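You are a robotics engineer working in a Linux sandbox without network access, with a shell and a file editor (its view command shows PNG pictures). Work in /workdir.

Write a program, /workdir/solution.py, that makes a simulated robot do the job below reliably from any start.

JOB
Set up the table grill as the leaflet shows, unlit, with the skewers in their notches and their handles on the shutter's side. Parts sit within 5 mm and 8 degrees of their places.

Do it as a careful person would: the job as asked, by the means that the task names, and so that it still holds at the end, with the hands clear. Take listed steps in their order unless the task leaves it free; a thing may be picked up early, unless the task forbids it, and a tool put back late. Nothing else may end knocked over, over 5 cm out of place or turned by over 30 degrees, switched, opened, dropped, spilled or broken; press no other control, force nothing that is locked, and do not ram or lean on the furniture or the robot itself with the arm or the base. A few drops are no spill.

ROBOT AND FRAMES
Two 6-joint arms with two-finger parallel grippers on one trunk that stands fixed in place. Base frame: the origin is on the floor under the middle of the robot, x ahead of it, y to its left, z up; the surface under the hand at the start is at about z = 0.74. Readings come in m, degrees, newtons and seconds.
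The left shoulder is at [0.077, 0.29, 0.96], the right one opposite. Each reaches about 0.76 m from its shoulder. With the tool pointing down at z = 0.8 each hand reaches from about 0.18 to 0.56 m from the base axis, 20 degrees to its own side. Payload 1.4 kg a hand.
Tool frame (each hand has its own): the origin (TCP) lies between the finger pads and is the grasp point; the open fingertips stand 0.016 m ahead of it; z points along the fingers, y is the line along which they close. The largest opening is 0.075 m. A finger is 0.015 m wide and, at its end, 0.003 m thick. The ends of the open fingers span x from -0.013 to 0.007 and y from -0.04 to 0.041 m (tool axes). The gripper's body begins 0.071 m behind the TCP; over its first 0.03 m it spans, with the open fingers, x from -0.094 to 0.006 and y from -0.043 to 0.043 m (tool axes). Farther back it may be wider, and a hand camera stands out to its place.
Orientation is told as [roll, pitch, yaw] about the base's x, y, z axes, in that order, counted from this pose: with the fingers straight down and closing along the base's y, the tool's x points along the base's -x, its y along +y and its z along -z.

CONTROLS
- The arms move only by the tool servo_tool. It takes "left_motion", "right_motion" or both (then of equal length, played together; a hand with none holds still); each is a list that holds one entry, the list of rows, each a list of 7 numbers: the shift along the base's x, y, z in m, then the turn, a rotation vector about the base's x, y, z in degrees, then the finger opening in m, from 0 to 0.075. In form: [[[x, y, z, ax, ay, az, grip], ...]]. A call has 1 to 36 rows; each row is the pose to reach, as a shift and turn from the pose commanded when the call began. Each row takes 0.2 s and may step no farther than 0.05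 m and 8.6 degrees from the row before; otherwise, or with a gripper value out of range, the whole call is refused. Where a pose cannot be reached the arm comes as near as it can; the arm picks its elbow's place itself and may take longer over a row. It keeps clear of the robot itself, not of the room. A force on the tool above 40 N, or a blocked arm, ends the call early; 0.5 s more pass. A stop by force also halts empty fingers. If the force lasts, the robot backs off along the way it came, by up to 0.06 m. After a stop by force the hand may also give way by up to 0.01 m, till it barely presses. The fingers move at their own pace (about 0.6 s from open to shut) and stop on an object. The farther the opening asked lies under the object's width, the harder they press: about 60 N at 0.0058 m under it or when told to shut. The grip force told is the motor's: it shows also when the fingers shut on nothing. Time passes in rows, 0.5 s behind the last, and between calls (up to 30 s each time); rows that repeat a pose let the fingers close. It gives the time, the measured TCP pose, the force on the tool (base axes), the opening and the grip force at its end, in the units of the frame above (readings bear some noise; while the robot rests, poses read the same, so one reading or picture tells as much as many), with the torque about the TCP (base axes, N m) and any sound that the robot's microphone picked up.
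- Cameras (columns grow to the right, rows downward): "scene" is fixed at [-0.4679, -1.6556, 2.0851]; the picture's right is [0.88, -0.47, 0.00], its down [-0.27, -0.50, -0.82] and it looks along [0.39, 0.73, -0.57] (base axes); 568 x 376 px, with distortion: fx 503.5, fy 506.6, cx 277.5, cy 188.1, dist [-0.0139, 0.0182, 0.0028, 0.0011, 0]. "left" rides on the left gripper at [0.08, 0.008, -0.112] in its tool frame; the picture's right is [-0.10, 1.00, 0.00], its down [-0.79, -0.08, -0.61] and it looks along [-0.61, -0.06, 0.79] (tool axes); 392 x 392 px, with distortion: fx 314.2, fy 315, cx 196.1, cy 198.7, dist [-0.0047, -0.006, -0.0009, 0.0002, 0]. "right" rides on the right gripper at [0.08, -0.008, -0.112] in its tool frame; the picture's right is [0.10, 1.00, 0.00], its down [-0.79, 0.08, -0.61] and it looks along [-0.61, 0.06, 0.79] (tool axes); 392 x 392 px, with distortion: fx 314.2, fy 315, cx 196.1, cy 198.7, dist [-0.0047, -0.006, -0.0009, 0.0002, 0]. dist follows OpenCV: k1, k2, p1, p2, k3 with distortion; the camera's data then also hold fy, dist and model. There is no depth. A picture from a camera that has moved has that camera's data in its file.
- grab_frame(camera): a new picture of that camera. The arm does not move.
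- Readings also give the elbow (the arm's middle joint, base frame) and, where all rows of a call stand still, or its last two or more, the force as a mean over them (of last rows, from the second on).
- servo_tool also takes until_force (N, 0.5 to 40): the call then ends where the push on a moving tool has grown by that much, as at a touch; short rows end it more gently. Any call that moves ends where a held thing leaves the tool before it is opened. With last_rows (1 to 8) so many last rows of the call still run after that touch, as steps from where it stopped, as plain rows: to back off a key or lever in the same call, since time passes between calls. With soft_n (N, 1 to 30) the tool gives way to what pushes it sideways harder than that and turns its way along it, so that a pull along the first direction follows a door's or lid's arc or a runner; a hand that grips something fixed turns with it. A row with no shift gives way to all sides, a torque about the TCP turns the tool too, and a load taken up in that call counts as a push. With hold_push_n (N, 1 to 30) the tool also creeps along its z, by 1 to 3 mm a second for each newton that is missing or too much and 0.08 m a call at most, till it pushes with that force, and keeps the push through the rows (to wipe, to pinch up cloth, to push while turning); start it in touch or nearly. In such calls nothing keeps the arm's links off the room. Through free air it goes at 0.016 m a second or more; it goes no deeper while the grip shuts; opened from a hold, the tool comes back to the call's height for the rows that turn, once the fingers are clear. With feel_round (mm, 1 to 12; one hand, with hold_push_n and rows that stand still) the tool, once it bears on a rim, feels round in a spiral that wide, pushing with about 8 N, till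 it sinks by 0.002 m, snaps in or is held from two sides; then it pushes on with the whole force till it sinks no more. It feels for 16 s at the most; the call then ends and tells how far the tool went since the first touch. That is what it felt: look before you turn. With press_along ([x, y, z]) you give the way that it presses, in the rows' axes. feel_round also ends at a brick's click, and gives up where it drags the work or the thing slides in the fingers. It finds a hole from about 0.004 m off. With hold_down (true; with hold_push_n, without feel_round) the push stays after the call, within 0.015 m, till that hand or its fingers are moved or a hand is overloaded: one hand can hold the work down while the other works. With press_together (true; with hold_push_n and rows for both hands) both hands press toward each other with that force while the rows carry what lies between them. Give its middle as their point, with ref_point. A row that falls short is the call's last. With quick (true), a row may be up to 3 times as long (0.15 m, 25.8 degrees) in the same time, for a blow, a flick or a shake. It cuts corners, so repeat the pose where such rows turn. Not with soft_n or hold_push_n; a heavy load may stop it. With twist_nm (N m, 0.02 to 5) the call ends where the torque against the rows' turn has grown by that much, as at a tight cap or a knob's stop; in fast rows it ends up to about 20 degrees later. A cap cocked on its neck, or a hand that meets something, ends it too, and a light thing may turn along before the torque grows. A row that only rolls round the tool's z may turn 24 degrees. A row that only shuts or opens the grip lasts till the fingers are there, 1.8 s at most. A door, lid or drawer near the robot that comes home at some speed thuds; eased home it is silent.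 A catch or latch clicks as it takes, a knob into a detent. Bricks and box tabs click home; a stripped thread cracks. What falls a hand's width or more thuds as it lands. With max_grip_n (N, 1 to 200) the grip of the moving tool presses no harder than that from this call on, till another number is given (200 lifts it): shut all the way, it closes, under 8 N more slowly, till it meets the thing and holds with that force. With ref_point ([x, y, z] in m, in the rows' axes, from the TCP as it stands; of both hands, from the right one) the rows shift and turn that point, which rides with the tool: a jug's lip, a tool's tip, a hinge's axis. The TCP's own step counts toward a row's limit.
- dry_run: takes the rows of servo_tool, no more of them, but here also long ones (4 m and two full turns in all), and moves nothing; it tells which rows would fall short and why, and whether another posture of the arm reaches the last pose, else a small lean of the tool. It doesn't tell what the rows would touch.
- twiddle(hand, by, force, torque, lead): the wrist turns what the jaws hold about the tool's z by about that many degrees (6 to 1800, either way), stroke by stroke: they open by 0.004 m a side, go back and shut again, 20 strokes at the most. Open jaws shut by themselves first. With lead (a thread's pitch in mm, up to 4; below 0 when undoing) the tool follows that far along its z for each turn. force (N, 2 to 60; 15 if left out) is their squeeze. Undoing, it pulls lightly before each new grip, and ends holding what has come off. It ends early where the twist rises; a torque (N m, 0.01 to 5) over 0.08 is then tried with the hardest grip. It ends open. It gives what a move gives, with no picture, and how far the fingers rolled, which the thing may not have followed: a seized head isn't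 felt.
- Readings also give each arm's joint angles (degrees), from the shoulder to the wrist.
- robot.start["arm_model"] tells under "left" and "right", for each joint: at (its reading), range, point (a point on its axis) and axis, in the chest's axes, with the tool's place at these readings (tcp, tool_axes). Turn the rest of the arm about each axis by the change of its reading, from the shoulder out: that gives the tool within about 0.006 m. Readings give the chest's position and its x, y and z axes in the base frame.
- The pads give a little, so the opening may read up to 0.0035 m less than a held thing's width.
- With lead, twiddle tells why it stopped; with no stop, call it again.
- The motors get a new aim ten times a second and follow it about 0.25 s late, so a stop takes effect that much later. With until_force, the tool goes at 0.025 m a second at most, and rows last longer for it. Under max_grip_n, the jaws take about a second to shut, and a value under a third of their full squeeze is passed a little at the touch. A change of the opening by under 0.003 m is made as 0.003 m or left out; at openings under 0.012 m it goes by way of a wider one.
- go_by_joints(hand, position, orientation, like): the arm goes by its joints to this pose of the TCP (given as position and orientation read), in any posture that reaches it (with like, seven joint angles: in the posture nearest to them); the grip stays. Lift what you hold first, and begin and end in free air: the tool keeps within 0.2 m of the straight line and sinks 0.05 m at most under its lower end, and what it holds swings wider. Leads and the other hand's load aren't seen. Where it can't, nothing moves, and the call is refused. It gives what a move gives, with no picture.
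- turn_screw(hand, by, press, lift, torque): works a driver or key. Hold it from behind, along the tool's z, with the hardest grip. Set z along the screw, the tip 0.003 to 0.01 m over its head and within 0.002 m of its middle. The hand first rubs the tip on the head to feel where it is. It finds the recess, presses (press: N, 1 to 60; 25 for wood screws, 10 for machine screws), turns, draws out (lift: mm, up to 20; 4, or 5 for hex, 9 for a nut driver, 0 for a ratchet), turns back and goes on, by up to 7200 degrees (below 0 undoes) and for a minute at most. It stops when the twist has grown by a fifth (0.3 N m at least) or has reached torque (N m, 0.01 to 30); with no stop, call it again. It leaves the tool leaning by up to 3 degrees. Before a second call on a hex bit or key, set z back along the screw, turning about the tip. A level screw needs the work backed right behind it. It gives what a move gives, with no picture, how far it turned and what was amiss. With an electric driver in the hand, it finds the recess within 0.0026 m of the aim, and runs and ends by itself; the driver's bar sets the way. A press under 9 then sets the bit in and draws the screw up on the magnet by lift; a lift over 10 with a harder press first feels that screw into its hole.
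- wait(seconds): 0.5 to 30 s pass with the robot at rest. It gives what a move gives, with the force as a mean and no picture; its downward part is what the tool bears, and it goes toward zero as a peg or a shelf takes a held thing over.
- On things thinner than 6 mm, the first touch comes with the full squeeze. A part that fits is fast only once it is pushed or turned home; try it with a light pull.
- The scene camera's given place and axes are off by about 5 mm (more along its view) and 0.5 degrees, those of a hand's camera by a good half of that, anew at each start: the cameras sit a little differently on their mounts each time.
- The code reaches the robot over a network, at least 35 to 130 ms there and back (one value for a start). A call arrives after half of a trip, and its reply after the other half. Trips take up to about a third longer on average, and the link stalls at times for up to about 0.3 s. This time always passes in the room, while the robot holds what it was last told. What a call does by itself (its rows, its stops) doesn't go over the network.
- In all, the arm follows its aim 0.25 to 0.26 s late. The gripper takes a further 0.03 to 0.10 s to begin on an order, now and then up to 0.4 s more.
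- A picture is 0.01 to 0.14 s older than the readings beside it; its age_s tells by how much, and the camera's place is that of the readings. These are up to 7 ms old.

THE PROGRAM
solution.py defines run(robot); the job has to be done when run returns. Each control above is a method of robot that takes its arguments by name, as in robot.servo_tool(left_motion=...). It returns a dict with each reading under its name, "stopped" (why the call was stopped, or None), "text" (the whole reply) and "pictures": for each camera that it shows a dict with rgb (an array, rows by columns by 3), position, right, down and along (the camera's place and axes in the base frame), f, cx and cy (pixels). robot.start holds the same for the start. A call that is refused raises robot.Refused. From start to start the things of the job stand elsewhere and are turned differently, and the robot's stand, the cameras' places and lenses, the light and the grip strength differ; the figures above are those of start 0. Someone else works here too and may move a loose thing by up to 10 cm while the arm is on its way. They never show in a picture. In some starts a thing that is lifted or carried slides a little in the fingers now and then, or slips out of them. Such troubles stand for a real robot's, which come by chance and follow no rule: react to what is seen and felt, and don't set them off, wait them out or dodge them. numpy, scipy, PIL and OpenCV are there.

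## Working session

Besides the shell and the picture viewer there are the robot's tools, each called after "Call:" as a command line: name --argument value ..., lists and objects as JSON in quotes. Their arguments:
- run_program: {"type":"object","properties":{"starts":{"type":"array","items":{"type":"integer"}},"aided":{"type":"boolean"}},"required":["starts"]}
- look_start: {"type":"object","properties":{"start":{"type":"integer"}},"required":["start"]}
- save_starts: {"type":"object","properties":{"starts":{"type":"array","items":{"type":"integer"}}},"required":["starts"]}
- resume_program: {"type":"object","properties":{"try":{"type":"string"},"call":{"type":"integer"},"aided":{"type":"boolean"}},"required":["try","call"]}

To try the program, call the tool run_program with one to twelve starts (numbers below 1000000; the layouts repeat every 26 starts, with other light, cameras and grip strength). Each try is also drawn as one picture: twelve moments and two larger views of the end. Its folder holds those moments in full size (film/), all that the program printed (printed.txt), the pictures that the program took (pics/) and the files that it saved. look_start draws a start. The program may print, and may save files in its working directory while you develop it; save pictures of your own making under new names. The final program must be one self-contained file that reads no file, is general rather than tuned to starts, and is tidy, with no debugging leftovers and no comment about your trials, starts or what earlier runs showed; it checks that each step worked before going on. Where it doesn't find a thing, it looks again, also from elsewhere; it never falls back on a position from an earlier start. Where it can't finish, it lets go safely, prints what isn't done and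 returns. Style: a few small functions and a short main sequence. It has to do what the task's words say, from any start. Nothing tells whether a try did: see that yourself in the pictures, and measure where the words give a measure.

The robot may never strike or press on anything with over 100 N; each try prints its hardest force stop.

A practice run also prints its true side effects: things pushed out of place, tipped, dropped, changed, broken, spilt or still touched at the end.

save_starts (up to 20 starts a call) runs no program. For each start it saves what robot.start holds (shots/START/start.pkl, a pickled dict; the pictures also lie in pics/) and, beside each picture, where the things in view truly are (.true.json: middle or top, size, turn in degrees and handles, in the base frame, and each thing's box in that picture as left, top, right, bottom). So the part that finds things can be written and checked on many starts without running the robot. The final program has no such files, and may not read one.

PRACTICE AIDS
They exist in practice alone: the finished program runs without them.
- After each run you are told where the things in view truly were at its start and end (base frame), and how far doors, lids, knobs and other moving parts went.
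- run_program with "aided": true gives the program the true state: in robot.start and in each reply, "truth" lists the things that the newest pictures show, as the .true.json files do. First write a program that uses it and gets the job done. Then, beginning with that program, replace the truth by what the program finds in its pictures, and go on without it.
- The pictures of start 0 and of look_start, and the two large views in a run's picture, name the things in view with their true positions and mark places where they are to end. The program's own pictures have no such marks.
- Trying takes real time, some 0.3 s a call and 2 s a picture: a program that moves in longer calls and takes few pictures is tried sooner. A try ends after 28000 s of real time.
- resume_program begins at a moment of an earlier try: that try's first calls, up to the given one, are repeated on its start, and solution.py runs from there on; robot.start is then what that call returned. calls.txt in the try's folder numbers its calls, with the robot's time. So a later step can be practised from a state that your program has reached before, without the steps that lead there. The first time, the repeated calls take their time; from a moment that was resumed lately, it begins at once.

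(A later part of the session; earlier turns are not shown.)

View /workdir/view/b.png

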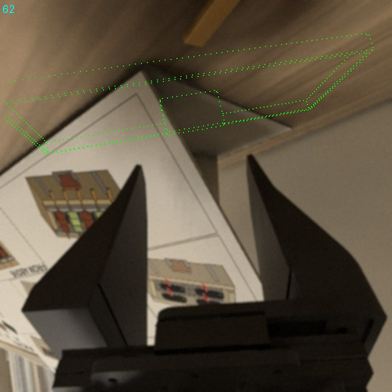

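```bash
cd /workdir && ls && wc -l src/*.py && cat src/a_geo.py src/b_see.py
```

```text
build.py
cam.py
cases
ch.py
ch2.py
ch3.py
ch4.py
ch5.py
ch6.py
core.py
cs.py
ds.py
e1.py
e2.py
e3.py
ed.py
en.py
f1.py
f2.py
g1.py
g2.pkl
g2.py
g3.pkl
g3.py
g4.pkl
g4.py
hs.py
j1.py
j2.py
kin.py
l1.py
l2.py
l3.py
lay.py
lg.py
lib0.py
ov.py
p1.py
p2.pkl
p2.py
pg.py
pics
plot.py
replay.py
rp.py
rpl.py
runs
sheet.py
shots
solution.py
src
start0
t1.py
t10.py
t11.py
t12.py
t13.py
t14.py
t15.py
t16.py
t2.py
t3.py
t4.py
t5.py
t6.py
t7.py
t8.py
t9.py
truth.py
u1.py
u2.py
u3.py
u4.py
u5.py
view
x_dbg.py
x_fric.py
x_main.py
x_survey.py
  285 src/a_geo.py
  180 src/b_see.py
  214 src/c_arm.py
   91 src/d_plan.py
   99 src/e_find.py
  170 src/f_bench.py
  125 src/g_grip.py
  282 src/h_hand.py
 1446 total
"""Sets up the table grill as its leaflet shows.

The hand cameras find every part by fitting its shape to their pictures. The same fits calibrate the arms, so that
grips and placings, which are planned clear of everything around, land within about a millimetre.
Lengths are in metres and angles in radians, except in the tables of measures (millimetres and degrees).
"""
import itertools
from collections import Counter
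from functools import cached_property, lru_cache

import cv2
import numpy as np
from numpy.linalg import inv, norm
from scipy.linalg import block_diag
from scipy.ndimage import maximum_filter
from scipy.sparse.csgraph import dijkstra
from scipy.spatial.transform import Rotation
from scipy.special import expit

MM, DEG = 1e-3, np.pi / 180
TABLE = 0.74
OPEN = 0.075
X, Y, Z = 0, 1, 2
RNG = np.random.default_rng(0)


class Trouble(Exception):
    """A step did not work out."""


# ---------------------------------------------------------------- poses (4 x 4, any number of them at once)

def shift(x=0.0, y=0.0, z=0.0):
    place = np.stack(np.broadcast_arrays(x, y, z), -1)
    pose = np.tile(np.eye(4), place.shape[:-1] + (1, 1))
    pose[..., :3, 3] = place
    return pose


def turn(axis, angle):
    pose = np.tile(np.eye(4), np.shape(angle) + (1, 1))
    i, j = (axis + 1) % 3, (axis + 2) % 3
    pose[..., i, i] = pose[..., j, j] = np.cos(angle)
    pose[..., j, i], pose[..., i, j] = np.sin(angle), -np.sin(angle)
    return pose


def twist(move):
    """The pose made of a shift and a rotation vector."""
    pose = shift(move[..., 0], move[..., 1], move[..., 2])
    pose[..., :3, :3] = Rotation.from_rotvec(move[..., 3:].reshape(-1, 3)).as_matrix().reshape(pose[..., :3, :3].shape)
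    return pose


def untwist(pose):
    turns = Rotation.from_matrix(pose[..., :3, :3].reshape(-1, 3, 3)).as_rotvec()
    return np.concatenate([pose[..., :3, 3], turns.reshape(pose[..., :3, 3].shape)], -1)


def apply(pose, points):
    return points @ np.swapaxes(pose[..., :3, :3], -1, -2) + pose[..., None, :3, 3]


def unit(vectors):
    return vectors / (norm(vectors, axis=-1, keepdims=True) + 1e-12)


def six(millimetres, degrees):
    """Three lengths and three angles; one number stands for all three."""
    return np.r_[np.broadcast_to(millimetres, 3) * MM, np.broadcast_to(degrees, 3) * DEG]


def combinations(*choices):
    """One flat array for each list of choices, together holding every combination."""
    return [grid.ravel() for grid in np.meshgrid(*choices, indexing='ij')]


def between(start, end, step=0.01, angle=3 * DEG):
    """The poses of a straight move, without its start."""
    move = untwist(inv(start) @ end)
    count = int(max(norm(move[:3]) / step, norm(move[3:]) / angle)) + 1
    return start @ twist(np.arange(1, count + 1)[:, None] / count * move)


# ---------------------------------------------------------------- shapes

def box_distance(points, boxes):
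    """Signed distance of points (..., 3) from each of the boxes (n, 3, 2)."""
    x, y, z = (np.maximum(boxes[:, i, 0] - points[..., i, None], points[..., i, None] - boxes[:, i, 1]) for i in range(3))
    return np.sqrt(x.clip(0) ** 2 + y.clip(0) ** 2 + z.clip(0) ** 2) + np.minimum(np.maximum(np.maximum(x, y), z), 0)


def box_edges(boxes, step):
    """Points on the outer and inner edges of a union of boxes, the edges' directions, and the ways out of the solid."""
    edges = [np.zeros((3, 0, 3))]
    for box, axis, a, b in itertools.product(boxes, range(3), (0, 1), (0, 1)):
        way, u, v = np.roll(np.eye(3), -axis, 0)
        count = int(np.ptp(box[axis]) / step + 0.5)
        along = box[axis, 0] + np.ptp(box[axis]) * (np.arange(count) + 0.5) / max(count, 1)
        line = along[:, None] * way + u * box[:, a] + v * box[:, b]
        sides = np.array([u + v, u - v, v - u, -u - v])
        filled = (box_distance(line[:, None] + 0.2 * MM * sides, boxes) < 0).any(-1)
        edges.append(np.stack([line, 0 * line + way, filled @ -sides])[:, filled.sum(1) % 2 == 1])
    return np.concatenate(edges, 1)


def mirrored(boxes, axis):
    """The boxes (x from, x to, y from, y to, z from, z to) and their mirror images."""
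    images = np.array(boxes, float).reshape(-1, 3, 2)
    images[:, axis] = -images[:, axis, ::-1]
    return list(boxes) + images.reshape(-1, 6).tolist()


def lump(middle, half, profile, squareness, axis=X):
    """The corners of a rounded body: rings round an axis, scaled as the profile says."""
    angle = np.arange(16) * np.pi / 8
    ring = np.stack([np.cos(angle), np.sin(angle)], 1)
    ring /= norm(ring, squareness, axis=1, keepdims=True)
    points = [(side * along, *(scale * point)) for along, scale in profile for side in (-1, 1) for point in ring]
    return np.roll(points, axis, 1) * half + middle


class Shape:
    """A union of boxes and rounded lumps, given in millimetres."""

    def __init__(self, boxes=(), lumps=(), step=3):
        self.boxes = np.reshape(boxes, (-1, 3, 2)) * MM
        self.lumps = [np.array(points) * MM for points in lumps]
        self.step = step * MM
        around = np.reshape([np.stack([p.min(0), p.max(0)], 1) for p in self.lumps], (-1, 3, 2))
        self.solids = np.concatenate([self.boxes, around])
        self.cores = np.concatenate([self.boxes, around + np.ptp(around, axis=2)[..., None] * [0.12, -0.12]])
        self.bounds = np.stack([self.solids[..., 0].min(0), self.solids[..., 1].max(0)], 1)
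        self.middle, self.size = self.bounds.mean(1), np.ptp(self.bounds, axis=1)
        self.foot = np.array(list(itertools.product(*self.bounds[:2], [0])))

    @cached_property
    def edges(self):
        return box_edges(self.boxes, self.step)

    @cached_property
    def skin(self):
        """Points that stand for the shape in checks for clearance."""
        return np.vstack([box_edges(self.boxes, 5 * MM)[0][::2], *(points[::2] for points in self.lumps)])

    def outline(self, eye):
        """Points on the edges and the lumps' contours as seen from eye, their directions, and how far they may swell."""
        parts = [self.edges * np.reshape((1, 1, 0.35 * MM), (3, 1, 1))]
        for corners in self.lumps:
            middle = corners.mean(0)
            rays = (corners - eye) @ np.linalg.svd([middle - eye])[2].T
            flat = (rays[:, 1:] / np.abs(rays[:, :1]) * norm(middle - eye)).astype(np.float32)
            ring = cv2.convexHull(flat, returnPoints=False)[:, 0]
            ring = np.r_[ring, ring[0]]
            length = np.r_[0, np.cumsum(norm(np.diff(flat[ring], axis=0), axis=1))]
            along = np.arange(self.step / 2, length[-1], self.step)
            points = np.stack([np.interp(along, length, c) for c in corners[ring].T], 1)
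            ways = unit(np.diff(corners[ring], axis=0)[np.searchsorted(length, along) - 1])
            outs = unit(np.cross(ways, points - eye))
            parts.append([points, ways, outs * np.sign(np.sum(outs * (points - middle))) * 0.8 * MM])
        return np.concatenate(parts, 1)


def hidden(points, eye, boxes):
    """Whether a box lies between the eye and each point."""
    way = (eye - points)[..., None, :] + 1e-9
    a, b = (boxes[..., 0] + 1e-4 - points[..., None, :]) / way, (boxes[..., 1] - 1e-4 - points[..., None, :]) / way
    enter, leave = np.minimum(a, b).max(-1), np.maximum(a, b).min(-1)
    return ((leave > np.maximum(enter, 0.01)) & (enter < 1)).any(-1)


def skewer_shape(piece):
    return Shape([(-70, 66, -2, 2, 8.5, 12.5), (-100, -70, -4.5, 4.5, 8.5, 12.5)],
                 [piece + (x, 0, 10.5) for x in (-23.5, 0, 23.5)], 2.5)


# Each shape stands on z = 0 with its length along x. The grill's shutter side is -y; a skewer's handle is at -x.
SHAPES = {
    'grill': Shape(
        [(-130, 130, -50, 50, 6, 20.5), (-31.9, 31.9, -76.9, -66, 12, 16.6)]
        + mirrored([(-130, 130, 50, 66, 6, 100), (-114, 114, 40, 50, 20.5, 46)], Y)
        + mirrored([(114, 130, -50, 50, 20.5, 86.6), (114, 130, -37.8, 37.8, 86.6, 100), (102, 114, -40, 40, 20.5, 46),
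                    (114, 130, 48.2, 50, 86.6, 100), (114, 130, -50, -48.2, 86.6, 100), (84, 96, -66.8, -66, 8, 84),
                    (29.3, 31.9, -76.9, -66, 16.6, 45), (21.1, 29.3, -76.9, -74.4, 16.6, 45)], X), step=4),
    'shutter': Shape([(-28, 28, -3, 3, 0, 45)], step=2),
    'holder': Shape([(-36, 36, -16, 16, 0, 4)] + mirrored([(-36, 36, 4.2, 16, 4, 16)], Y)
                    + mirrored([(29.5, 36, -4.2, 4.2, 4, 16)], X)),
    'pan': Shape([(-100, 100, -38, 38, 0, 2.5), (-18, 18, -2.7, 2.7, 2.5, 24)]
                 + mirrored([(-100, 100, 36, 38, 2.5, 10)], Y) + mirrored([(98, 100, -36, 36, 2.5, 10)], X)),
    'grate': Shape([(-55, 55, -9.2, 9.2, 0, 5.3), (-15.5, 15.5, -3.6, 3.6, 5.3, 24)]
                   + mirrored([(-55, 55, 40, 48.5, 0, 5.3)], Y)
                   + mirrored([(45.2, 55, -40, 40, 0, 5.3)]
                              + [(x - 4.15, x + 4.15, -40, 40, 0, 5.3) for x in (7.05, 21.15, 35.25)], X)),
    'charcoal': Shape(lumps=[lump((0, 0, 11.5), (42.5, 12.5, 11.5), [(1, .5), (.92, .72), (.7, .94), (.3, 1)], 3)]),
    'rail': Shape([(-130, 130, -4.5, 4.5, 0, 17.5)]
                  + mirrored([(x + 2.6, end - 2.6, -4.5, 4.5, 17.5, 20.5) for x, end in ((0, 44), (44, 88), (88, 132.6))]
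                             + [(x + 6, end - 6, -4.5, 4.5, 20.5, 24) for x, end in ((0, 44), (44, 88), (88, 133))], X)),
    'chicken': skewer_shape(lump(0, (12.5, 13.5, 11), [(1, .55), (.75, .88), (.3, 1)], 2.8)),
    'leek': skewer_shape(lump(0, (10.5, 13.5, 10.5), [(1, .93), (.94, 1)], 2, Y)),
    'platter': Shape([(-95, 95, -130, 130, 0, 4)] + mirrored([(-87, 87, 126, 130, 4, 8)], Y)
                     + mirrored([(91, 95, -122, 122, 4, 8)], X), step=6),
    'leaflet': Shape([(-215, 215, 0, 60, -30, 335)], step=6),
    # Where the hands never go, seen from the grill: its work place ends there.
    'beyond': Shape([(-1400, -480, -900, 900, -100, 900), (410, 900, -280, 400, 0, 35), (450, 900, 150, 400, 0, 350)]),
    # Where things may be that have not been found yet, seen from the grill and from the robot.
    'unsurveyed': Shape([(-900, 900, -300, 400, 0, 60), (-330, 270, 170, 400, 0, 120), (-330, 270, 230, 400, 0, 300)]),
    'unknown': Shape([(150, 900, -900, 900, 700, 850), (520, 900, -900, 900, 700, 1050)]),
    'hand': Shape([(-95, 115, -60, 60, -280, 20)]),
    'trunk': Shape([(-100, 168, -430, 430, 790, 866)]),
    'shoulders': Shape([(-110, -30, -40, 40, 866, 1700)] + mirrored([(10, 115, 250, 350, 866, 1000)], Y)),
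}


def clearance(points, radii, obstacles):
    """How far each set of balls (m, n, 3) stays from the table and the obstacles (shape, pose); exact up to 3 cm."""
    radii = np.broadcast_to(radii, points.shape[:-1])
    gap = np.minimum((points[..., Z] - TABLE - radii).min(1), 0.03)
    middles = points.mean(1)
    sizes = (norm(points[:1] - middles[:1, None], axis=2) + radii[:1]).max(initial=0)
    for shape, pose in obstacles:
        back = inv(pose)
        sets = np.flatnonzero(box_distance(apply(back, middles), shape.bounds[None])[:, 0] - sizes < gap.clip(0))
        local = apply(back, points[sets])
        out = np.abs(local - shape.middle) - shape.size / 2
        out = np.maximum(np.maximum(out[..., X], out[..., Y]), out[..., Z]) - radii[sets]
        rows, balls = np.nonzero(out < gap[sets, None].clip(0))
        np.minimum.at(gap, sets[rows], box_distance(local[rows, balls], shape.solids).min(-1) - radii[rows, balls])
    return gap


# ---------------------------------------------------------------- the arm and its gripper

DOWN = turn(Y, np.pi)  # the tool pointing straight down, its camera on the robot's side
LINKS = [((0, 0, 0), Z), ((0.02, 0, 0), Y), ((0, 0, 0.264), Y), ((-0.06, 0, 0.245), Y), ((0, 0, 0.0739), X),
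         ((0, 0, 0), Z)]
FLANGE = shift(0.0441, 0, 0.1663)
LIMITS = np.array([(-135, -70, 37, -86, -75, -116), (135, 116, 165, 86, 75, 116)]) * DEG
TIP = 16 * MM
# Cross-sections of a finger: z, x from, x to, and y from, y to as counted from the pad.
FINGER = np.array([(16, -5, 6, 0, 2.5), (-11, -29, 6, 0.5, 7.5), (-32, -49, 6, 1, 16), (-45, -70, 6, 1.3, 21),
                   (-53, -94, 6, 1.5, 24), (-70, -94, 6, 1.5, 24)]) * MM


def chain(joints):
    """The frames of the six joints and of the tool, seen from the arm's foot."""
    frames = [np.eye(4)]
    for i, (offset, axis) in enumerate(LINKS):
        frames.append(frames[-1] @ shift(*offset) @ turn(axis, joints[..., i]))
    return frames[1:] + [frames[-1] @ FLANGE]


def solve_joints(tool, least_bend=0.0):
    """The joint angles for tool poses seen from the arm's foot; the elbow keeps the least bend if the arm is too short."""
    upper, fore, bend, link = 0.264, np.hypot(0.06, 0.245), np.arctan2(0.06, 0.245), 0.0739
    wrist = (tool @ inv(FLANGE))[..., :3, 3]
    heading = np.arctan2(wrist[..., Y], wrist[..., X])
    hand = turn(Z, -heading) @ tool
    pitch = np.arctan2(hand[..., X, Z], hand[..., Z, Z]) % (2 * np.pi)
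    out = np.hypot(wrist[..., X], wrist[..., Y]) - 0.02 - link * np.sin(pitch)
    up = wrist[..., Z] - link * np.cos(pitch)
    cosine = np.clip((out ** 2 + up ** 2 - upper ** 2 - fore ** 2) / (2 * upper * fore), -1, np.cos(least_bend))
    elbow = np.arccos(cosine)
    shoulder = np.arctan2(out, up) - np.arctan2(fore * np.sin(elbow), upper + fore * cosine)
    return np.stack([heading, shoulder, elbow + bend, pitch - shoulder - elbow - bend,
                     -np.arcsin(hand[..., Y, Z].clip(-1, 1)), np.arctan2(hand[..., Y, X], hand[..., Y, Y])], -1)


def finger_pieces(width):
    """The corners of the convex pieces of both fingers, those at the tips first."""
    return [np.array([(x, side * (width / 2 + y), z) for z, *spans in FINGER[i:i + 2]
                      for x in spans[:2] for y in spans[2:]]) for i in range(len(FINGER) - 1) for side in (-1, 1)]


@lru_cache(maxsize=None)
def hand_balls():
    """Points that cover the shut gripper and its camera in the tool's frame, how they move as it opens, and radii."""
    balls = []
    for z, side in itertools.product(np.r_[16:-30:-4, -34:-72:-9] * MM, (-1, 1)):
        x0, x1, y0, y1 = (np.interp(-z, -FINGER[:, 0], column) for column in FINGER[:, 1:].T)
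        balls += [(x, side * y1, z, side / 2, 0) for x in np.linspace(x0, x1, int((x1 - x0) / 0.018) + 2)]
        balls += [(x, side * y0, z, side / 2, 0) for x in (x0, x1)]
    balls += [(x, y, -0.079, 0, 0.009) for x in np.linspace(-0.086, -0.002, 7) for y in (-0.036, 0, 0.036)]
    balls += [(-0.044, 0, -0.11, 0, 0.035), (-0.044, 0, -0.166, 0, 0.05), (0.087, 0, -0.122, 0, 0.028)]
    balls = np.array(balls + [(x, 0, -0.118, 0, 0.008) for x in (0, 0.02, 0.04, 0.06)])
    return balls[:, :3], balls[:, 3:4] * (0, 1, 0), balls[:, 4]


# ---------------------------------------------------------------- pictures

def camera_pose(picture):
    pose = shift(*picture['position'])
    pose[:3, :3] = Rotation.from_matrix(np.array([picture[key] for key in ('right', 'down', 'along')]).T).as_matrix()
    return pose


def project(lens, points):
    """The pixels of points given in the camera's frame."""
    depth = np.maximum(points[..., Z], 1e-3)
    x, y = (points[..., X] / depth).clip(-1.5, 1.5), (points[..., Y] / depth).clip(-1.5, 1.5)
    k1, k2, p1, p2 = lens['dist'][:4]
    r = x * x + y * y
    scale = 1 + k1 * r + k2 * r * r
    return np.stack([lens['cx'] + lens['f'] * (x * scale + 2 * p1 * x * y + p2 * (r + 2 * x * x)),
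                     lens['cy'] + lens['fy'] * (y * scale + p1 * (r + 2 * y * y) + 2 * p2 * x * y)], -1)


def lookup(image, pixels):
    """The image's values at the pixels, nought outside."""
    column, row = np.moveaxis(np.rint(pixels).astype(int), -1, 0)
    height, width = image.shape[-2:]
    inside = (column >= 0) & (column < width) & (row >= 0) & (row < height)
    return image[..., row.clip(0, height - 1), column.clip(0, width - 1)] * inside


def unobstructed(lens, mount, width):
    """Which pixels the hand's own gripper leaves free."""
    free = np.zeros(lens['rgb'].shape[:2], np.uint8)
    free[1:-1, 1:-1] = 1
    body = np.array(list(itertools.product((-0.094, 0.007), (-0.07, 0.07), (-0.064, -0.09))))
    for piece in finger_pieces(width) + [body]:
        cv2.fillConvexPoly(free, cv2.convexHull(np.rint(project(lens, apply(inv(mount), piece))).astype(np.int32)), 0)
    return cv2.erode(free, np.ones((7, 7), np.uint8)) > 0


DARK, PALE, RED, AMBER, GREEN = range(5)


class View:
    """A picture of a hand camera, and the means to fit shapes to it."""

    def __init__(self, picture, free):
        self.picture, self.free = picture, free
        self.tones = cv2.GaussianBlur(np.sqrt(picture['rgb'].astype(np.float32)), (0, 0), 0.7)

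    @cached_property
    def edge_maps(self):
        """For two blurs and twelve directions, how much edge there is near each pixel."""
        dx, dy = (cv2.Sobel(self.tones, cv2.CV_32F, *order) / 8 for order in ((1, 0), (0, 1)))
        strongest = (dx * dx + dy * dy).argmax(-1)[..., None]
        dx, dy = (np.take_along_axis(d, strongest, -1)[..., 0] for d in (dx, dy))
        strength, angle = np.minimum(np.hypot(dx, dy), 0.4) * self.free, np.arctan2(dy, dx)
        sharp = [strength * np.square(np.square(np.square(np.cos(angle - k * np.pi / 12)))) for k in range(12)]
        return [[cv2.GaussianBlur(edges, (0, 0), blur) for edges in sharp] for blur in (2.5, 1.3)]

    @cached_property
    def colours(self):
        """How well each pixel suits each of the COLOURS, judged against the wood of the table."""
        logs = np.log(cv2.GaussianBlur(self.picture['rgb'].astype(np.float32), (0, 0), 0.8) + 4)
        light, warm, green = np.moveaxis(logs @ np.float32([[1 / 3, 1, -0.45], [1 / 3, 0, 1], [1 / 3, -1, -0.55]]), -1, 0)
        wood = self.free * np.exp(-((warm - 0.42) / 0.12) ** 2 - ((green - 0.02) / 0.05) ** 2) + 1e-6
        for _ in range(3):
            warm, green = warm - np.average(warm, weights=wood), green - np.average(green, weights=wood)
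            wood = self.free * np.exp(-(warm / 0.09) ** 2 - (green / 0.025) ** 2) + 1e-6
        warm = warm - (cv2.medianBlur(np.uint8(warm.clip(0, 0.3) * 255), 101) / 255) * (warm / 0.1).clip(0, 1)  # shade is warmer
        light = light - np.average(light, weights=wood)
        light = light - cv2.blur(light * wood, (91, 91)) / (cv2.blur(wood, (91, 91)) + 0.01)
        grey, ruddy = expit((-0.17 - warm) / 0.03) * expit((0.04 - green) / 0.02), expit((warm - 0.2) / 0.05)
        yellow = expit((green - 0.09 * warm + 0.01) / 0.02)
        leek = expit((green - 0.09) / 0.02) * expit((0.2 - warm) / 0.04)
        return np.float32([grey * expit(-light / 0.06), grey * expit(light / 0.06), ruddy * (1 - yellow), ruddy * yellow, leek])

    def nearest_edges(self, pixels, normals, reach):
        """How far along each normal the likeliest edge lies, and whether there is one."""
        steps = np.arange(-reach - 1, reach + 1.1, 0.5)
        across = pixels[:, None] + steps[:, None] * normals[:, None]
        profile = np.mean([cv2.remap(self.tones, (across + k * normals[:, None, ::-1] * (1, -1)).astype(np.float32),
                                     None, cv2.INTER_LINEAR, borderMode=cv2.BORDER_REPLICATE) for k in range(-2, 3)], 0)
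        slope = norm(profile[:, 2:] - profile[:, :-2], axis=-1)
        before, here, after, steps = slope[:, :-2], slope[:, 1:-1], slope[:, 2:], steps[2:-2]
        peaks = (here >= before) & (here > after) & (here > 0.2)
        score = peaks * np.minimum(here, 1.5) * np.exp(-(steps / reach) ** 2)
        best = np.arange(len(pixels)), score.argmax(1)
        fine = 0.25 * (before - after)[best] / np.minimum((before - 2 * here + after)[best], -1e-6)
        return steps[best[1]] + fine.clip(-0.25, 0.25), peaks[best]


class Sight:
    """The outline of a shape in a view. The shape's pose is given in the camera's frame, as are those of the blockers."""

    def __init__(self, view, shape, pose, blockers):
        self.view, self.shape, self.pose, self.blockers = view, shape, pose, blockers
        points, ways, swells = shape.outline(inv(pose)[:3, 3])
        seen = lookup(view.free, project(view.picture, apply(pose, points)))
        for other, place in [(shape, pose), *blockers]:
            local, eye = apply(inv(place) @ pose, points), inv(place)[:3, 3]
            if other is shape or hidden(local[seen], eye, other.bounds[None]).any():
                seen[seen] = ~hidden(local[seen], eye, other.cores)
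        self.points, self.swells, rough = points[seen], swells[seen], np.flatnonzero(seen) >= shape.edges.shape[1]
        along = np.diff(project(view.picture, apply(pose, self.points + np.multiply.outer((0, MM), ways[seen]))), axis=0)[0]
        normals, self.weights = unit(along)[:, ::-1] * (-1, 1), np.minimum(norm(along, axis=1), 1) + 1e-9
        # A lump's contour may be some pixels off; points that run in a rare direction have more votes.
        self.normals = normals * (1 + rough * 0.6 * MM * view.picture['f'] / norm(apply(pose, self.points), axis=1))[:, None]
        rarity = np.sum(normals @ inv(normals.T * self.weights @ normals + 3 * np.eye(2)) * normals, 1)
        self.votes = np.sqrt(self.weights) * (1 + self.weights.sum() * rarity)

    def moved(self, move):
        return Sight(self.view, self.shape, self.pose @ twist(move), self.blockers)

    def scores(self, level, moves):
        """How well the outline lies on blurred edges after each of the twists."""
        marks = np.cumsum(self.votes)
        some = np.searchsorted(marks, np.linspace(0, marks[-1], 120, endpoint=False))
        bins = np.rint(np.arctan2(*self.normals[some].T[::-1]) * 12 / np.pi).astype(int) % 12
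        pixels = project(self.view.picture, apply(self.pose @ twist(moves), self.points[some]))
        return sum(lookup(edges, pixels[:, bins == k]).sum(1) for k, edges in enumerate(self.view.edge_maps[level]))

    def misfits(self, poses, swells, reach):
        """For each point: how a step from the first pose and swell to each later one moves it across the outline, how far
        off the nearest edge lies, how far that can be trusted, and its votes."""
        pixels = project(self.view.picture, apply(poses, self.points + swells[:, None, None] * self.swells))
        offsets, found = self.view.nearest_edges(pixels[0], self.normals, reach)
        steps = np.sum((pixels[1:] - pixels[0]) * self.normals, -1) / np.sum(self.normals ** 2, -1)
        return np.c_[steps.T, offsets, found * self.weights * min(2, 300 / len(found)), self.votes]


def fit(sights, spread):
    """The twist that lays a shape on the pictures, its covariance, and the share of the outline that fits."""
    return max((fine_fit(sights, spread, start) for start in [np.zeros(6), *rough_fits(sights, spread)]),
               key=lambda fit: fit[2] - 0.004 * fit[0] @ inv(spread) @ fit[0])


def fit_with_leeway(sights, spread, leeways):
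    """A fit, and by which of the leeways it takes the shape to have moved: by none, unless that fits clearly better."""
    best, merit = None, -1
    for rank, leeway in enumerate((np.zeros(6), *leeways)):
        if merit < 1 - 0.08 * rank:
            move, left, share = fit(sights, spread + np.diag(leeway ** 2))
            if share - 0.08 * rank > merit:
                best, merit = (move, left, share, leeway), share - 0.08 * rank
    return best


def rough_fits(sights, spread):
    """A few unlike twists, out of many drawn from the spread (a covariance), that lay the outline on edges."""
    sights, best = [sight for sight in sights if len(sight.points) >= 12], np.zeros((1, 6))
    for level, scale, count in ((0, 1.3, 1500), (0, 0.35, 600), (1, 0.2, 600), (1, 0.1, 600)) * bool(sights):
        tries = np.resize(best, (count, 6)) + scale * RNG.normal(size=(count, 6)) @ np.linalg.cholesky(spread).T
        scores = sum(sight.scores(level, tries) for sight in sights) * (1 - 0.004 * np.sum(tries @ inv(spread) * tries, 1))
        tries, best = tries[np.argsort(-scores)], []
        pixels = np.hstack([project(s.view.picture, apply(s.pose @ twist(tries), s.shape.foot)) for s in sights])
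        while len(tries) and len(best) < 20:
            best.append(tries[0])
            unlike = norm(pixels - pixels[0], axis=2).mean(1) > 4
            tries, pixels = tries[unlike], pixels[unlike]
    return best[:5]


def fine_fit(sights, spread, start):
    move, firmness = np.r_[start, 0], inv(block_diag(spread, 1))
    poses, sights = [sight.pose for sight in sights], [sight.moved(start) for sight in sights]
    for reach in (4, 3, 2, 2, 1.5):
        nudged = move + 1e-5 * np.eye(8, 7, -1)
        rows = [sight.misfits(pose @ twist(nudged[:, :6]), nudged[:, 6], reach)
                for pose, sight in zip(poses, sights) if len(sight.points) >= 12]
        if not rows:
            return np.zeros(6), spread, 0.0
        rows = np.vstack(rows)
        slopes, (offsets, weights, votes), step = rows[:, :7] / 1e-5, rows[:, 7:].T, np.zeros(7)
        for _ in range(5):
            misfit = offsets - slopes @ step
            trust = weights / (1 + (misfit / (0.35 * reach)) ** 2)
            left = inv(slopes.T * trust @ slopes + firmness)
            step = left @ (slopes.T @ (trust * offsets) - firmness @ move)
        move = move + step
    return move[:6], left[:6, :6], np.average((weights > 0) & (np.abs(misfit) < 1), weights=votes)
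```

```bash
cd /workdir && cat src/c_arm.py src/d_plan.py
```

```text
# ---------------------------------------------------------------- what is known, and how well

class Belief:
    """One Kalman filter over all small unknowns: the errors of the arms and cameras and of the things' places."""

    def __init__(self):
        self.values, self.spread = np.zeros(0), np.zeros((0, 0))

    def add(self, doubt):
        slots = slice(len(self.values), len(self.values) + len(doubt))
        self.values, self.spread = np.r_[self.values, 0 * doubt], block_diag(self.spread, np.diag(doubt ** 2))
        return slots

    def fade(self, slots, doubt, keep=0.0):
        """Forgets some unknowns, wholly or in part."""
        self.values[slots] *= keep
        self.spread[slots] *= keep
        self.spread[:, slots] *= keep
        self.spread[slots, slots] += (1 - keep ** 2) * np.diag(doubt ** 2)

    def widen(self, slots, doubt):
        """Allows that some unknowns have changed."""
        self.spread[slots, slots] += np.diag(doubt ** 2)

    def expect(self, predict, noise):
        """A predicted pose, how its twist depends on the unknowns, and its covariance."""
        pose = predict(self.values)
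        slopes = untwist(inv(pose) @ predict(self.values + 1e-6 * np.eye(len(self.values)))).T / 1e-6
        return pose, slopes, slopes @ self.spread @ slopes.T + np.diag(noise ** 2)

    def learn(self, predict, noise, seen, left):
        """Takes in that a picture moved the predicted pose to seen and cut its covariance down to left."""
        before = self.values
        _, slopes, spread = self.expect(predict, noise)
        gain = self.spread @ slopes.T @ inv(spread)
        for _ in range(3):
            surprise = untwist(inv(predict(self.values)) @ seen) + slopes @ (self.values - before)
            self.values = before + gain @ surprise
        self.spread = self.spread - gain @ (spread - left) @ gain.T
        self.spread = (self.spread + self.spread.T) / 2


BELIEF = Belief()


class Frame:
    """A pose known roughly: a base pose, on a carrier if there is one, times a small unknown twist."""

    def __init__(self, base, doubt, carrier=None):
        self.slots, self.base, self.carrier = BELIEF.add(doubt), base, carrier

    def put(self, base, doubt, carrier=None):
        self.base, self.carrier = base, carrier
        BELIEF.fade(self.slots, doubt)

    def loosen(self, doubt):
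        """Keeps the pose but allows that it has changed."""
        self.put(self.base @ twist(BELIEF.values[self.slots]), doubt, self.carrier)

    def pose_for(self, values):
        own = self.base @ twist(values[..., self.slots])
        return own if self.carrier is None else self.carrier.pose_for(values) @ own

    @property
    def pose(self):
        return self.pose_for(BELIEF.values)


class Thing(Frame):
    def __init__(self, kind, base, doubt, carrier=None):
        super().__init__(base, doubt, carrier)
        self.kind, self.shape, self.corrections = kind, SHAPES[kind], 0

    @property
    def middle(self):
        return apply(self.pose, self.shape.middle[None])[0]


# ---------------------------------------------------------------- driving an arm

DRIFT = six(0.8, 0.2)  # the part of the tool's error that changes from place to place
LEAST_BEND = 20 * DEG  # a straighter elbow makes the force reading run wild


class Arm:
    """One arm with its camera. Joint angles are those read; poses are the true ones as far as known."""

    def __init__(self, robot, side):
        self.robot, self.side, self.sign = robot, side, 1 if side == 'left' else -1
        self.foot = Frame(shift(0.06, 0.3 * self.sign, 0.96), six(5, 0.7))
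        self.offsets, self.sag = BELIEF.add(np.array([1, 1.5, 1.5, 3, 3, 3]) * DEG), BELIEF.add(np.ones(3) * DEG)
        self.drift = BELIEF.add(DRIFT)
        self.joints, self.aim, self.grip, self.held = np.zeros(6), None, OPEN, None
        self.note(robot.start)
        self.lens = robot.start['pictures'][side]
        self.camera = Frame(inv(self.reading) @ camera_pose(self.lens), six(3, 0.4), self)

    def note(self, reply):
        self.reading = shift(*reply[self.side + '_position']) @ DOWN
        tilt = Rotation.from_euler('xyz', reply[self.side + '_orientation'], degrees=True)
        self.reading[:3, :3] = tilt.as_matrix() @ self.reading[:3, :3]
        joints = solve_joints(inv(self.foot.base) @ self.reading)
        BELIEF.fade(self.drift, DRIFT, 0.97 * np.exp(-norm(joints - self.joints) / 1.5))
        self.joints, self.width = joints, reply[self.side + '_gripper_width']
        self.force = np.array(reply[self.side + '_force'])

    def joint_errors(self, values, joints):
        lever = np.sin(np.cumsum(joints[..., 1:4], -1)) * (0.5, 0.5, 0.3)
        lever = np.cumsum(lever[..., ::-1], -1)[..., ::-1] - (0.7, 0.4, 0)
        return values[..., self.offsets] + (values[..., self.sag] * lever) @ np.eye(6)[1:4]

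    def pose_for(self, values, joints=None):
        joints = self.joints if joints is None else joints
        tool = chain(joints + self.joint_errors(values, joints))[-1]
        return self.foot.pose_for(values) @ tool @ twist(values[..., self.drift])

    @property
    def pose(self):
        return self.pose_for(BELIEF.values)

    def joints_for(self, tools):
        tools = inv(self.foot.pose) @ tools @ inv(twist(BELIEF.values[self.drift]))
        true = solve_joints(tools, LEAST_BEND + BELIEF.values[self.offsets][2])
        return true - self.joint_errors(BELIEF.values, true - self.joint_errors(BELIEF.values, true))

    def slack(self, tools):
        """How far the joints stay within their limits at these poses; below zero the arm cannot get there."""
        joints = self.joints_for(tools)
        return np.minimum(joints - LIMITS[0], LIMITS[1] - joints).min(-1)

    def play(self, path, pace=1.0, touch=False):
        """Follows a path of joint angles; pace 1 is the fastest.

        Counting from the reading makes up for the arm's lag. After a touch it counts from the aim, lest force builds up.
        """
        path, self.aim = np.vstack([self.joints if self.aim is None else self.aim, path]), None
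        path = np.vstack([path[:1], *(np.linspace(a, b, int(norm(b - a) / 0.02) + 2)[1:] for a, b in zip(path, path[1:]))])
        poses = self.foot.base @ chain(path)[-1]
        steps = untwist(inv(poses[:-1]) @ poses[1:])
        effort = np.c_[norm(steps[:, :3], axis=1) / 0.04, norm(steps[:, 3:], axis=1) / (7 * DEG), abs(np.diff(path, axis=0)) / (9 * DEG)]
        effort = np.r_[0, np.cumsum(effort.max(1))] / pace
        marks = np.linspace(0, effort[-1], int(effort[-1]) + 2)
        marks = np.r_[marks, marks[-1], marks[-1]]  # the last rows let the arm come to rest
        rows = self.foot.base @ chain(np.stack([np.interp(marks, effort, angles) for angles in path.T], 1))[-1]
        for first in range(0, len(rows) - 1, 36):
            self.send(rows[first], rows[first + 1:first + 37])
        self.aim = path[-1] if touch else None

    def send(self, start, poses, **options):
        turns = Rotation.from_matrix(poses[:, :3, :3] @ start[:3, :3].T).as_rotvec(degrees=True)
        rows = np.c_[poses[:, :3, 3] - start[:3, 3], turns, np.full(len(poses), self.grip)]
        reply = self.robot.servo_tool(**{self.side + '_motion': [rows.tolist()]}, **options)
        self.note(reply)
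        if reply['stopped']:
            raise Trouble(reply['stopped'])

    def move(self, *tools, pace=0.4, touch=False):
        """Straight moves from pose to pose; it tells by how far the tool fell short of the last."""
        self.play(self.joints_for(np.vstack([between(*leg) for leg in zip((self.pose, *tools), tools)])), pace, touch)
        return norm((self.pose - tools[-1])[:3, 3])

    def set_grip(self, width, **options):
        self.grip = float(np.clip(width, 0, OPEN))
        self.send(np.eye(4), np.eye(4)[None], **options)

    def look(self):
        picture = self.robot.grab_frame(camera=self.side)['pictures'][self.side]
        self.joints = solve_joints(inv(self.foot.base) @ camera_pose(picture) @ inv(self.camera.base))
        return Shot(self, picture, unobstructed(picture, inv(self.pose) @ self.camera.pose, self.width))

    def find_fingertips(self, picture):
        """Tells where the camera truly sits from where it sees the fingers."""
        tips = Thing('hand', np.eye(4), six(0.1, 0.05), self)
        tips.shape = Shape(lumps=[piece / MM for piece in finger_pieces(self.width)[:2]], step=1)
        Shot(self, picture, np.ones(picture['rgb'].shape[:2], bool)).locate(tips)


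class Shot(View):
    """A view together with the arm's posture when it was taken."""

    def __init__(self, arm, picture, free):
        super().__init__(picture, free)
        self.arm, self.joints = arm, arm.joints

    def eye_for(self, values):
        camera = self.arm.camera
        return self.arm.pose_for(values, self.joints) @ camera.base @ twist(values[..., camera.slots])

    @property
    def eye(self):
        return self.eye_for(BELIEF.values)

    def sight(self, thing, others=(), pose=None):
        """What the others leave in view of a thing's outline, at its own pose or at another."""
        back = inv(self.eye)
        blockers = [(other.shape, back @ other.pose) for other in others if other is not thing]
        return Sight(self, thing.shape, back @ (thing.pose if pose is None else pose), blockers)

    def locate(self, thing, others=(), least=0.5, leeways=(), start=None):
        """The share of a thing's outline that can be laid on edges; if that is enough, the belief learns from it."""
        def predict(values):
            return inv(self.eye_for(values)) @ thing.pose_for(values)
        noise, sights = six(0.3, 0.1), [self.sight(thing, others)]
        pose, _, spread = BELIEF.expect(predict, noise)
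        if start is None:
            move, left, share, leeway = fit_with_leeway(sights, spread, leeways)
        else:
            (move, left, share), leeway = fine_fit(sights, spread, untwist(inv(thing.pose) @ start)), np.zeros(6)
        if share >= least:
            BELIEF.widen(thing.slots, leeway)
            BELIEF.learn(predict, noise, pose @ twist(move), left)
        return share


# ---------------------------------------------------------------- finding a way

def hand_room(tools, widths, obstacles):
    """The clearance of the gripper at these poses and openings."""
    points, spreading, radii = hand_balls()
    return clearance(apply(tools, points + spreading * np.reshape(widths, (-1, 1, 1))), radii, obstacles)


def arm_room(arm, joints, obstacles):
    """The clearance of the gripper and of what it holds at these joint angles."""
    tools = arm.pose_for(BELIEF.values, joints)
    room = hand_room(tools, max(arm.width, arm.grip), obstacles)
    if arm.held:
        load = tools @ inv(arm.pose) @ arm.held.pose
        room = np.minimum(room, clearance(apply(load, arm.held.shape.skin), 0.0, obstacles))
    return room


def route(arm, goal, obstacles):
    """Joint angles that lead to the goal, well clear of everything but near both ends."""
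    ends = np.array([arm.joints, goal])
    tools, end_room = arm.pose_for(BELIEF.values, ends), arm_room(arm, ends, obstacles)
    exits = arm.joints_for(np.vstack([shift(z=up) @ tools @ shift(z=-back) for up in (0, 0.03, 0.07, 0.12)
                                      for back in (0, 0.03, 0.07)][1:]))
    for caution in (1, 0.7, 0.5, 0.3):
        def free(joints):
            away = norm(arm.pose_for(BELIEF.values, joints)[:, None, :3, 3] - tools[:, :3, 3], axis=-1)
            need = np.minimum((end_room - 0.3 * end_room.clip(0) - MM + 0.25 * caution * away).min(1), 0.025 * caution)
            return arm_room(arm, joints, obstacles) >= need
        nodes = ends[0] + RNG.uniform(-0.4, 1.4, (500, 1)).clip(0, 1) * (ends[1] - ends[0])
        nodes += RNG.uniform(0.03, 0.5, (500, 1)) * (RNG.normal(size=(500, 6)) * (0.6, 0.8, 1, 1, 1, 1) - np.eye(6)[1])
        nodes = np.vstack([exits, nodes]).clip(*LIMITS)
        way = shortest_way(np.vstack([ends, nodes[free(nodes)]]), free)
        if way is not None:
            return way
    raise Trouble('no free way for the %s arm' % arm.side)


def shortest_way(nodes, free):
    """The shortest chain of free straight moves from the first node to the second, if there is one."""
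    costs = norm((nodes[:, None] - nodes) * (1, 1, 0.8, 0.5, 0.5, 0.3), axis=-1) + 0.1
    checked = set()
    for _ in range(300):
        before, way = dijkstra(costs, indices=1, return_predecessors=True)[1], [0]
        while before[way[-1]] >= 0:
            way.append(before[way[-1]])
        if way[-1] != 1:
            return None
        for a, b in set(zip(way, way[1:])) - checked:
            if not free(np.linspace(nodes[a], nodes[b], int(costs[a, b] / 0.025) + 2)[1:-1]).all():
                costs[a, b] = costs[b, a] = 0
                break
            checked.add((a, b))
        else:
            return nodes[way[1:]]


def viewpoints(targets, near, far):
    """Many chance poses of the tool from which its camera looks at one of the targets, past the fingers."""
    targets = targets[RNG.integers(len(targets), size=4000)]
    yaw, tilt, lean = RNG.uniform((-110, -20, -25), (110, 40, 25), (len(targets), 3)).T * DEG
    spot = (0.08, 0, -0.112) + RNG.uniform(near, far, (len(targets), 1)) * (-np.sin(21 * DEG), 0, np.cos(21 * DEG))
    return shift(*targets.T) @ turn(Z, yaw) @ turn(Y, -tilt) @ turn(X, lean) @ DOWN @ shift(*-spot.T)


def in_sight(arm, tools, points, screens):
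    """How large each point's surroundings would show from each pose of the tool; nought if behind a screen."""
    mount = inv(arm.pose) @ arm.camera.pose
    eyes, free = tools @ mount, unobstructed(arm.lens, mount, max(arm.width, arm.grip))
    local = apply(inv(eyes), points)
    seen = lookup(free, project(arm.lens, local)) & (local[..., Z] > 0)
    load = [(arm.held.shape.cores, tools @ inv(arm.pose) @ arm.held.pose)] if arm.held else []
    for boxes, pose in screens + load:
        back, (rows, columns) = np.broadcast_to(inv(pose), tools.shape), np.nonzero(seen)
        seen[rows, columns] = ~hidden(apply(back, points)[rows, columns], (back @ eyes)[rows, :3, 3], boxes)
    return seen * 0.3 * (eyes[:, None, Z, 3] - points[:, Z]) / np.sum(local ** 2, -1)


def precision(arm, tools, thing, screens):
    """How well a shot from each pose of the tool would pin down a thing's pose, from nought to one."""
    points, ways, _ = thing.shape.outline((inv(thing.pose) @ shift(*thing.middle + (0, 0, 1)))[:3, 3])
    some = RNG.permutation(len(points))[:150]
    points, ways = apply(thing.pose, points[some]), ways[some] @ thing.pose[:3, :3].T
    sizes = in_sight(arm, tools, points, screens + [(thing.shape.cores, thing.pose)]).clip(0, 1.4)
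    rays = points - (tools @ inv(arm.pose) @ arm.camera.pose)[:, None, :3, 3]
    normals = np.cross(rays, ways) * (sizes / norm(rays, axis=-1))[..., None]
    slopes = np.concatenate([normals, np.cross(points - thing.middle, normals) / 0.05], -1)
    spread = inv(0.4 * np.swapaxes(slopes, 1, 2) @ slopes + 0.04 * np.eye(6))
    return (1 + np.trace(spread, axis1=1, axis2=2)) ** -0.5 * sizes.any(1)
```

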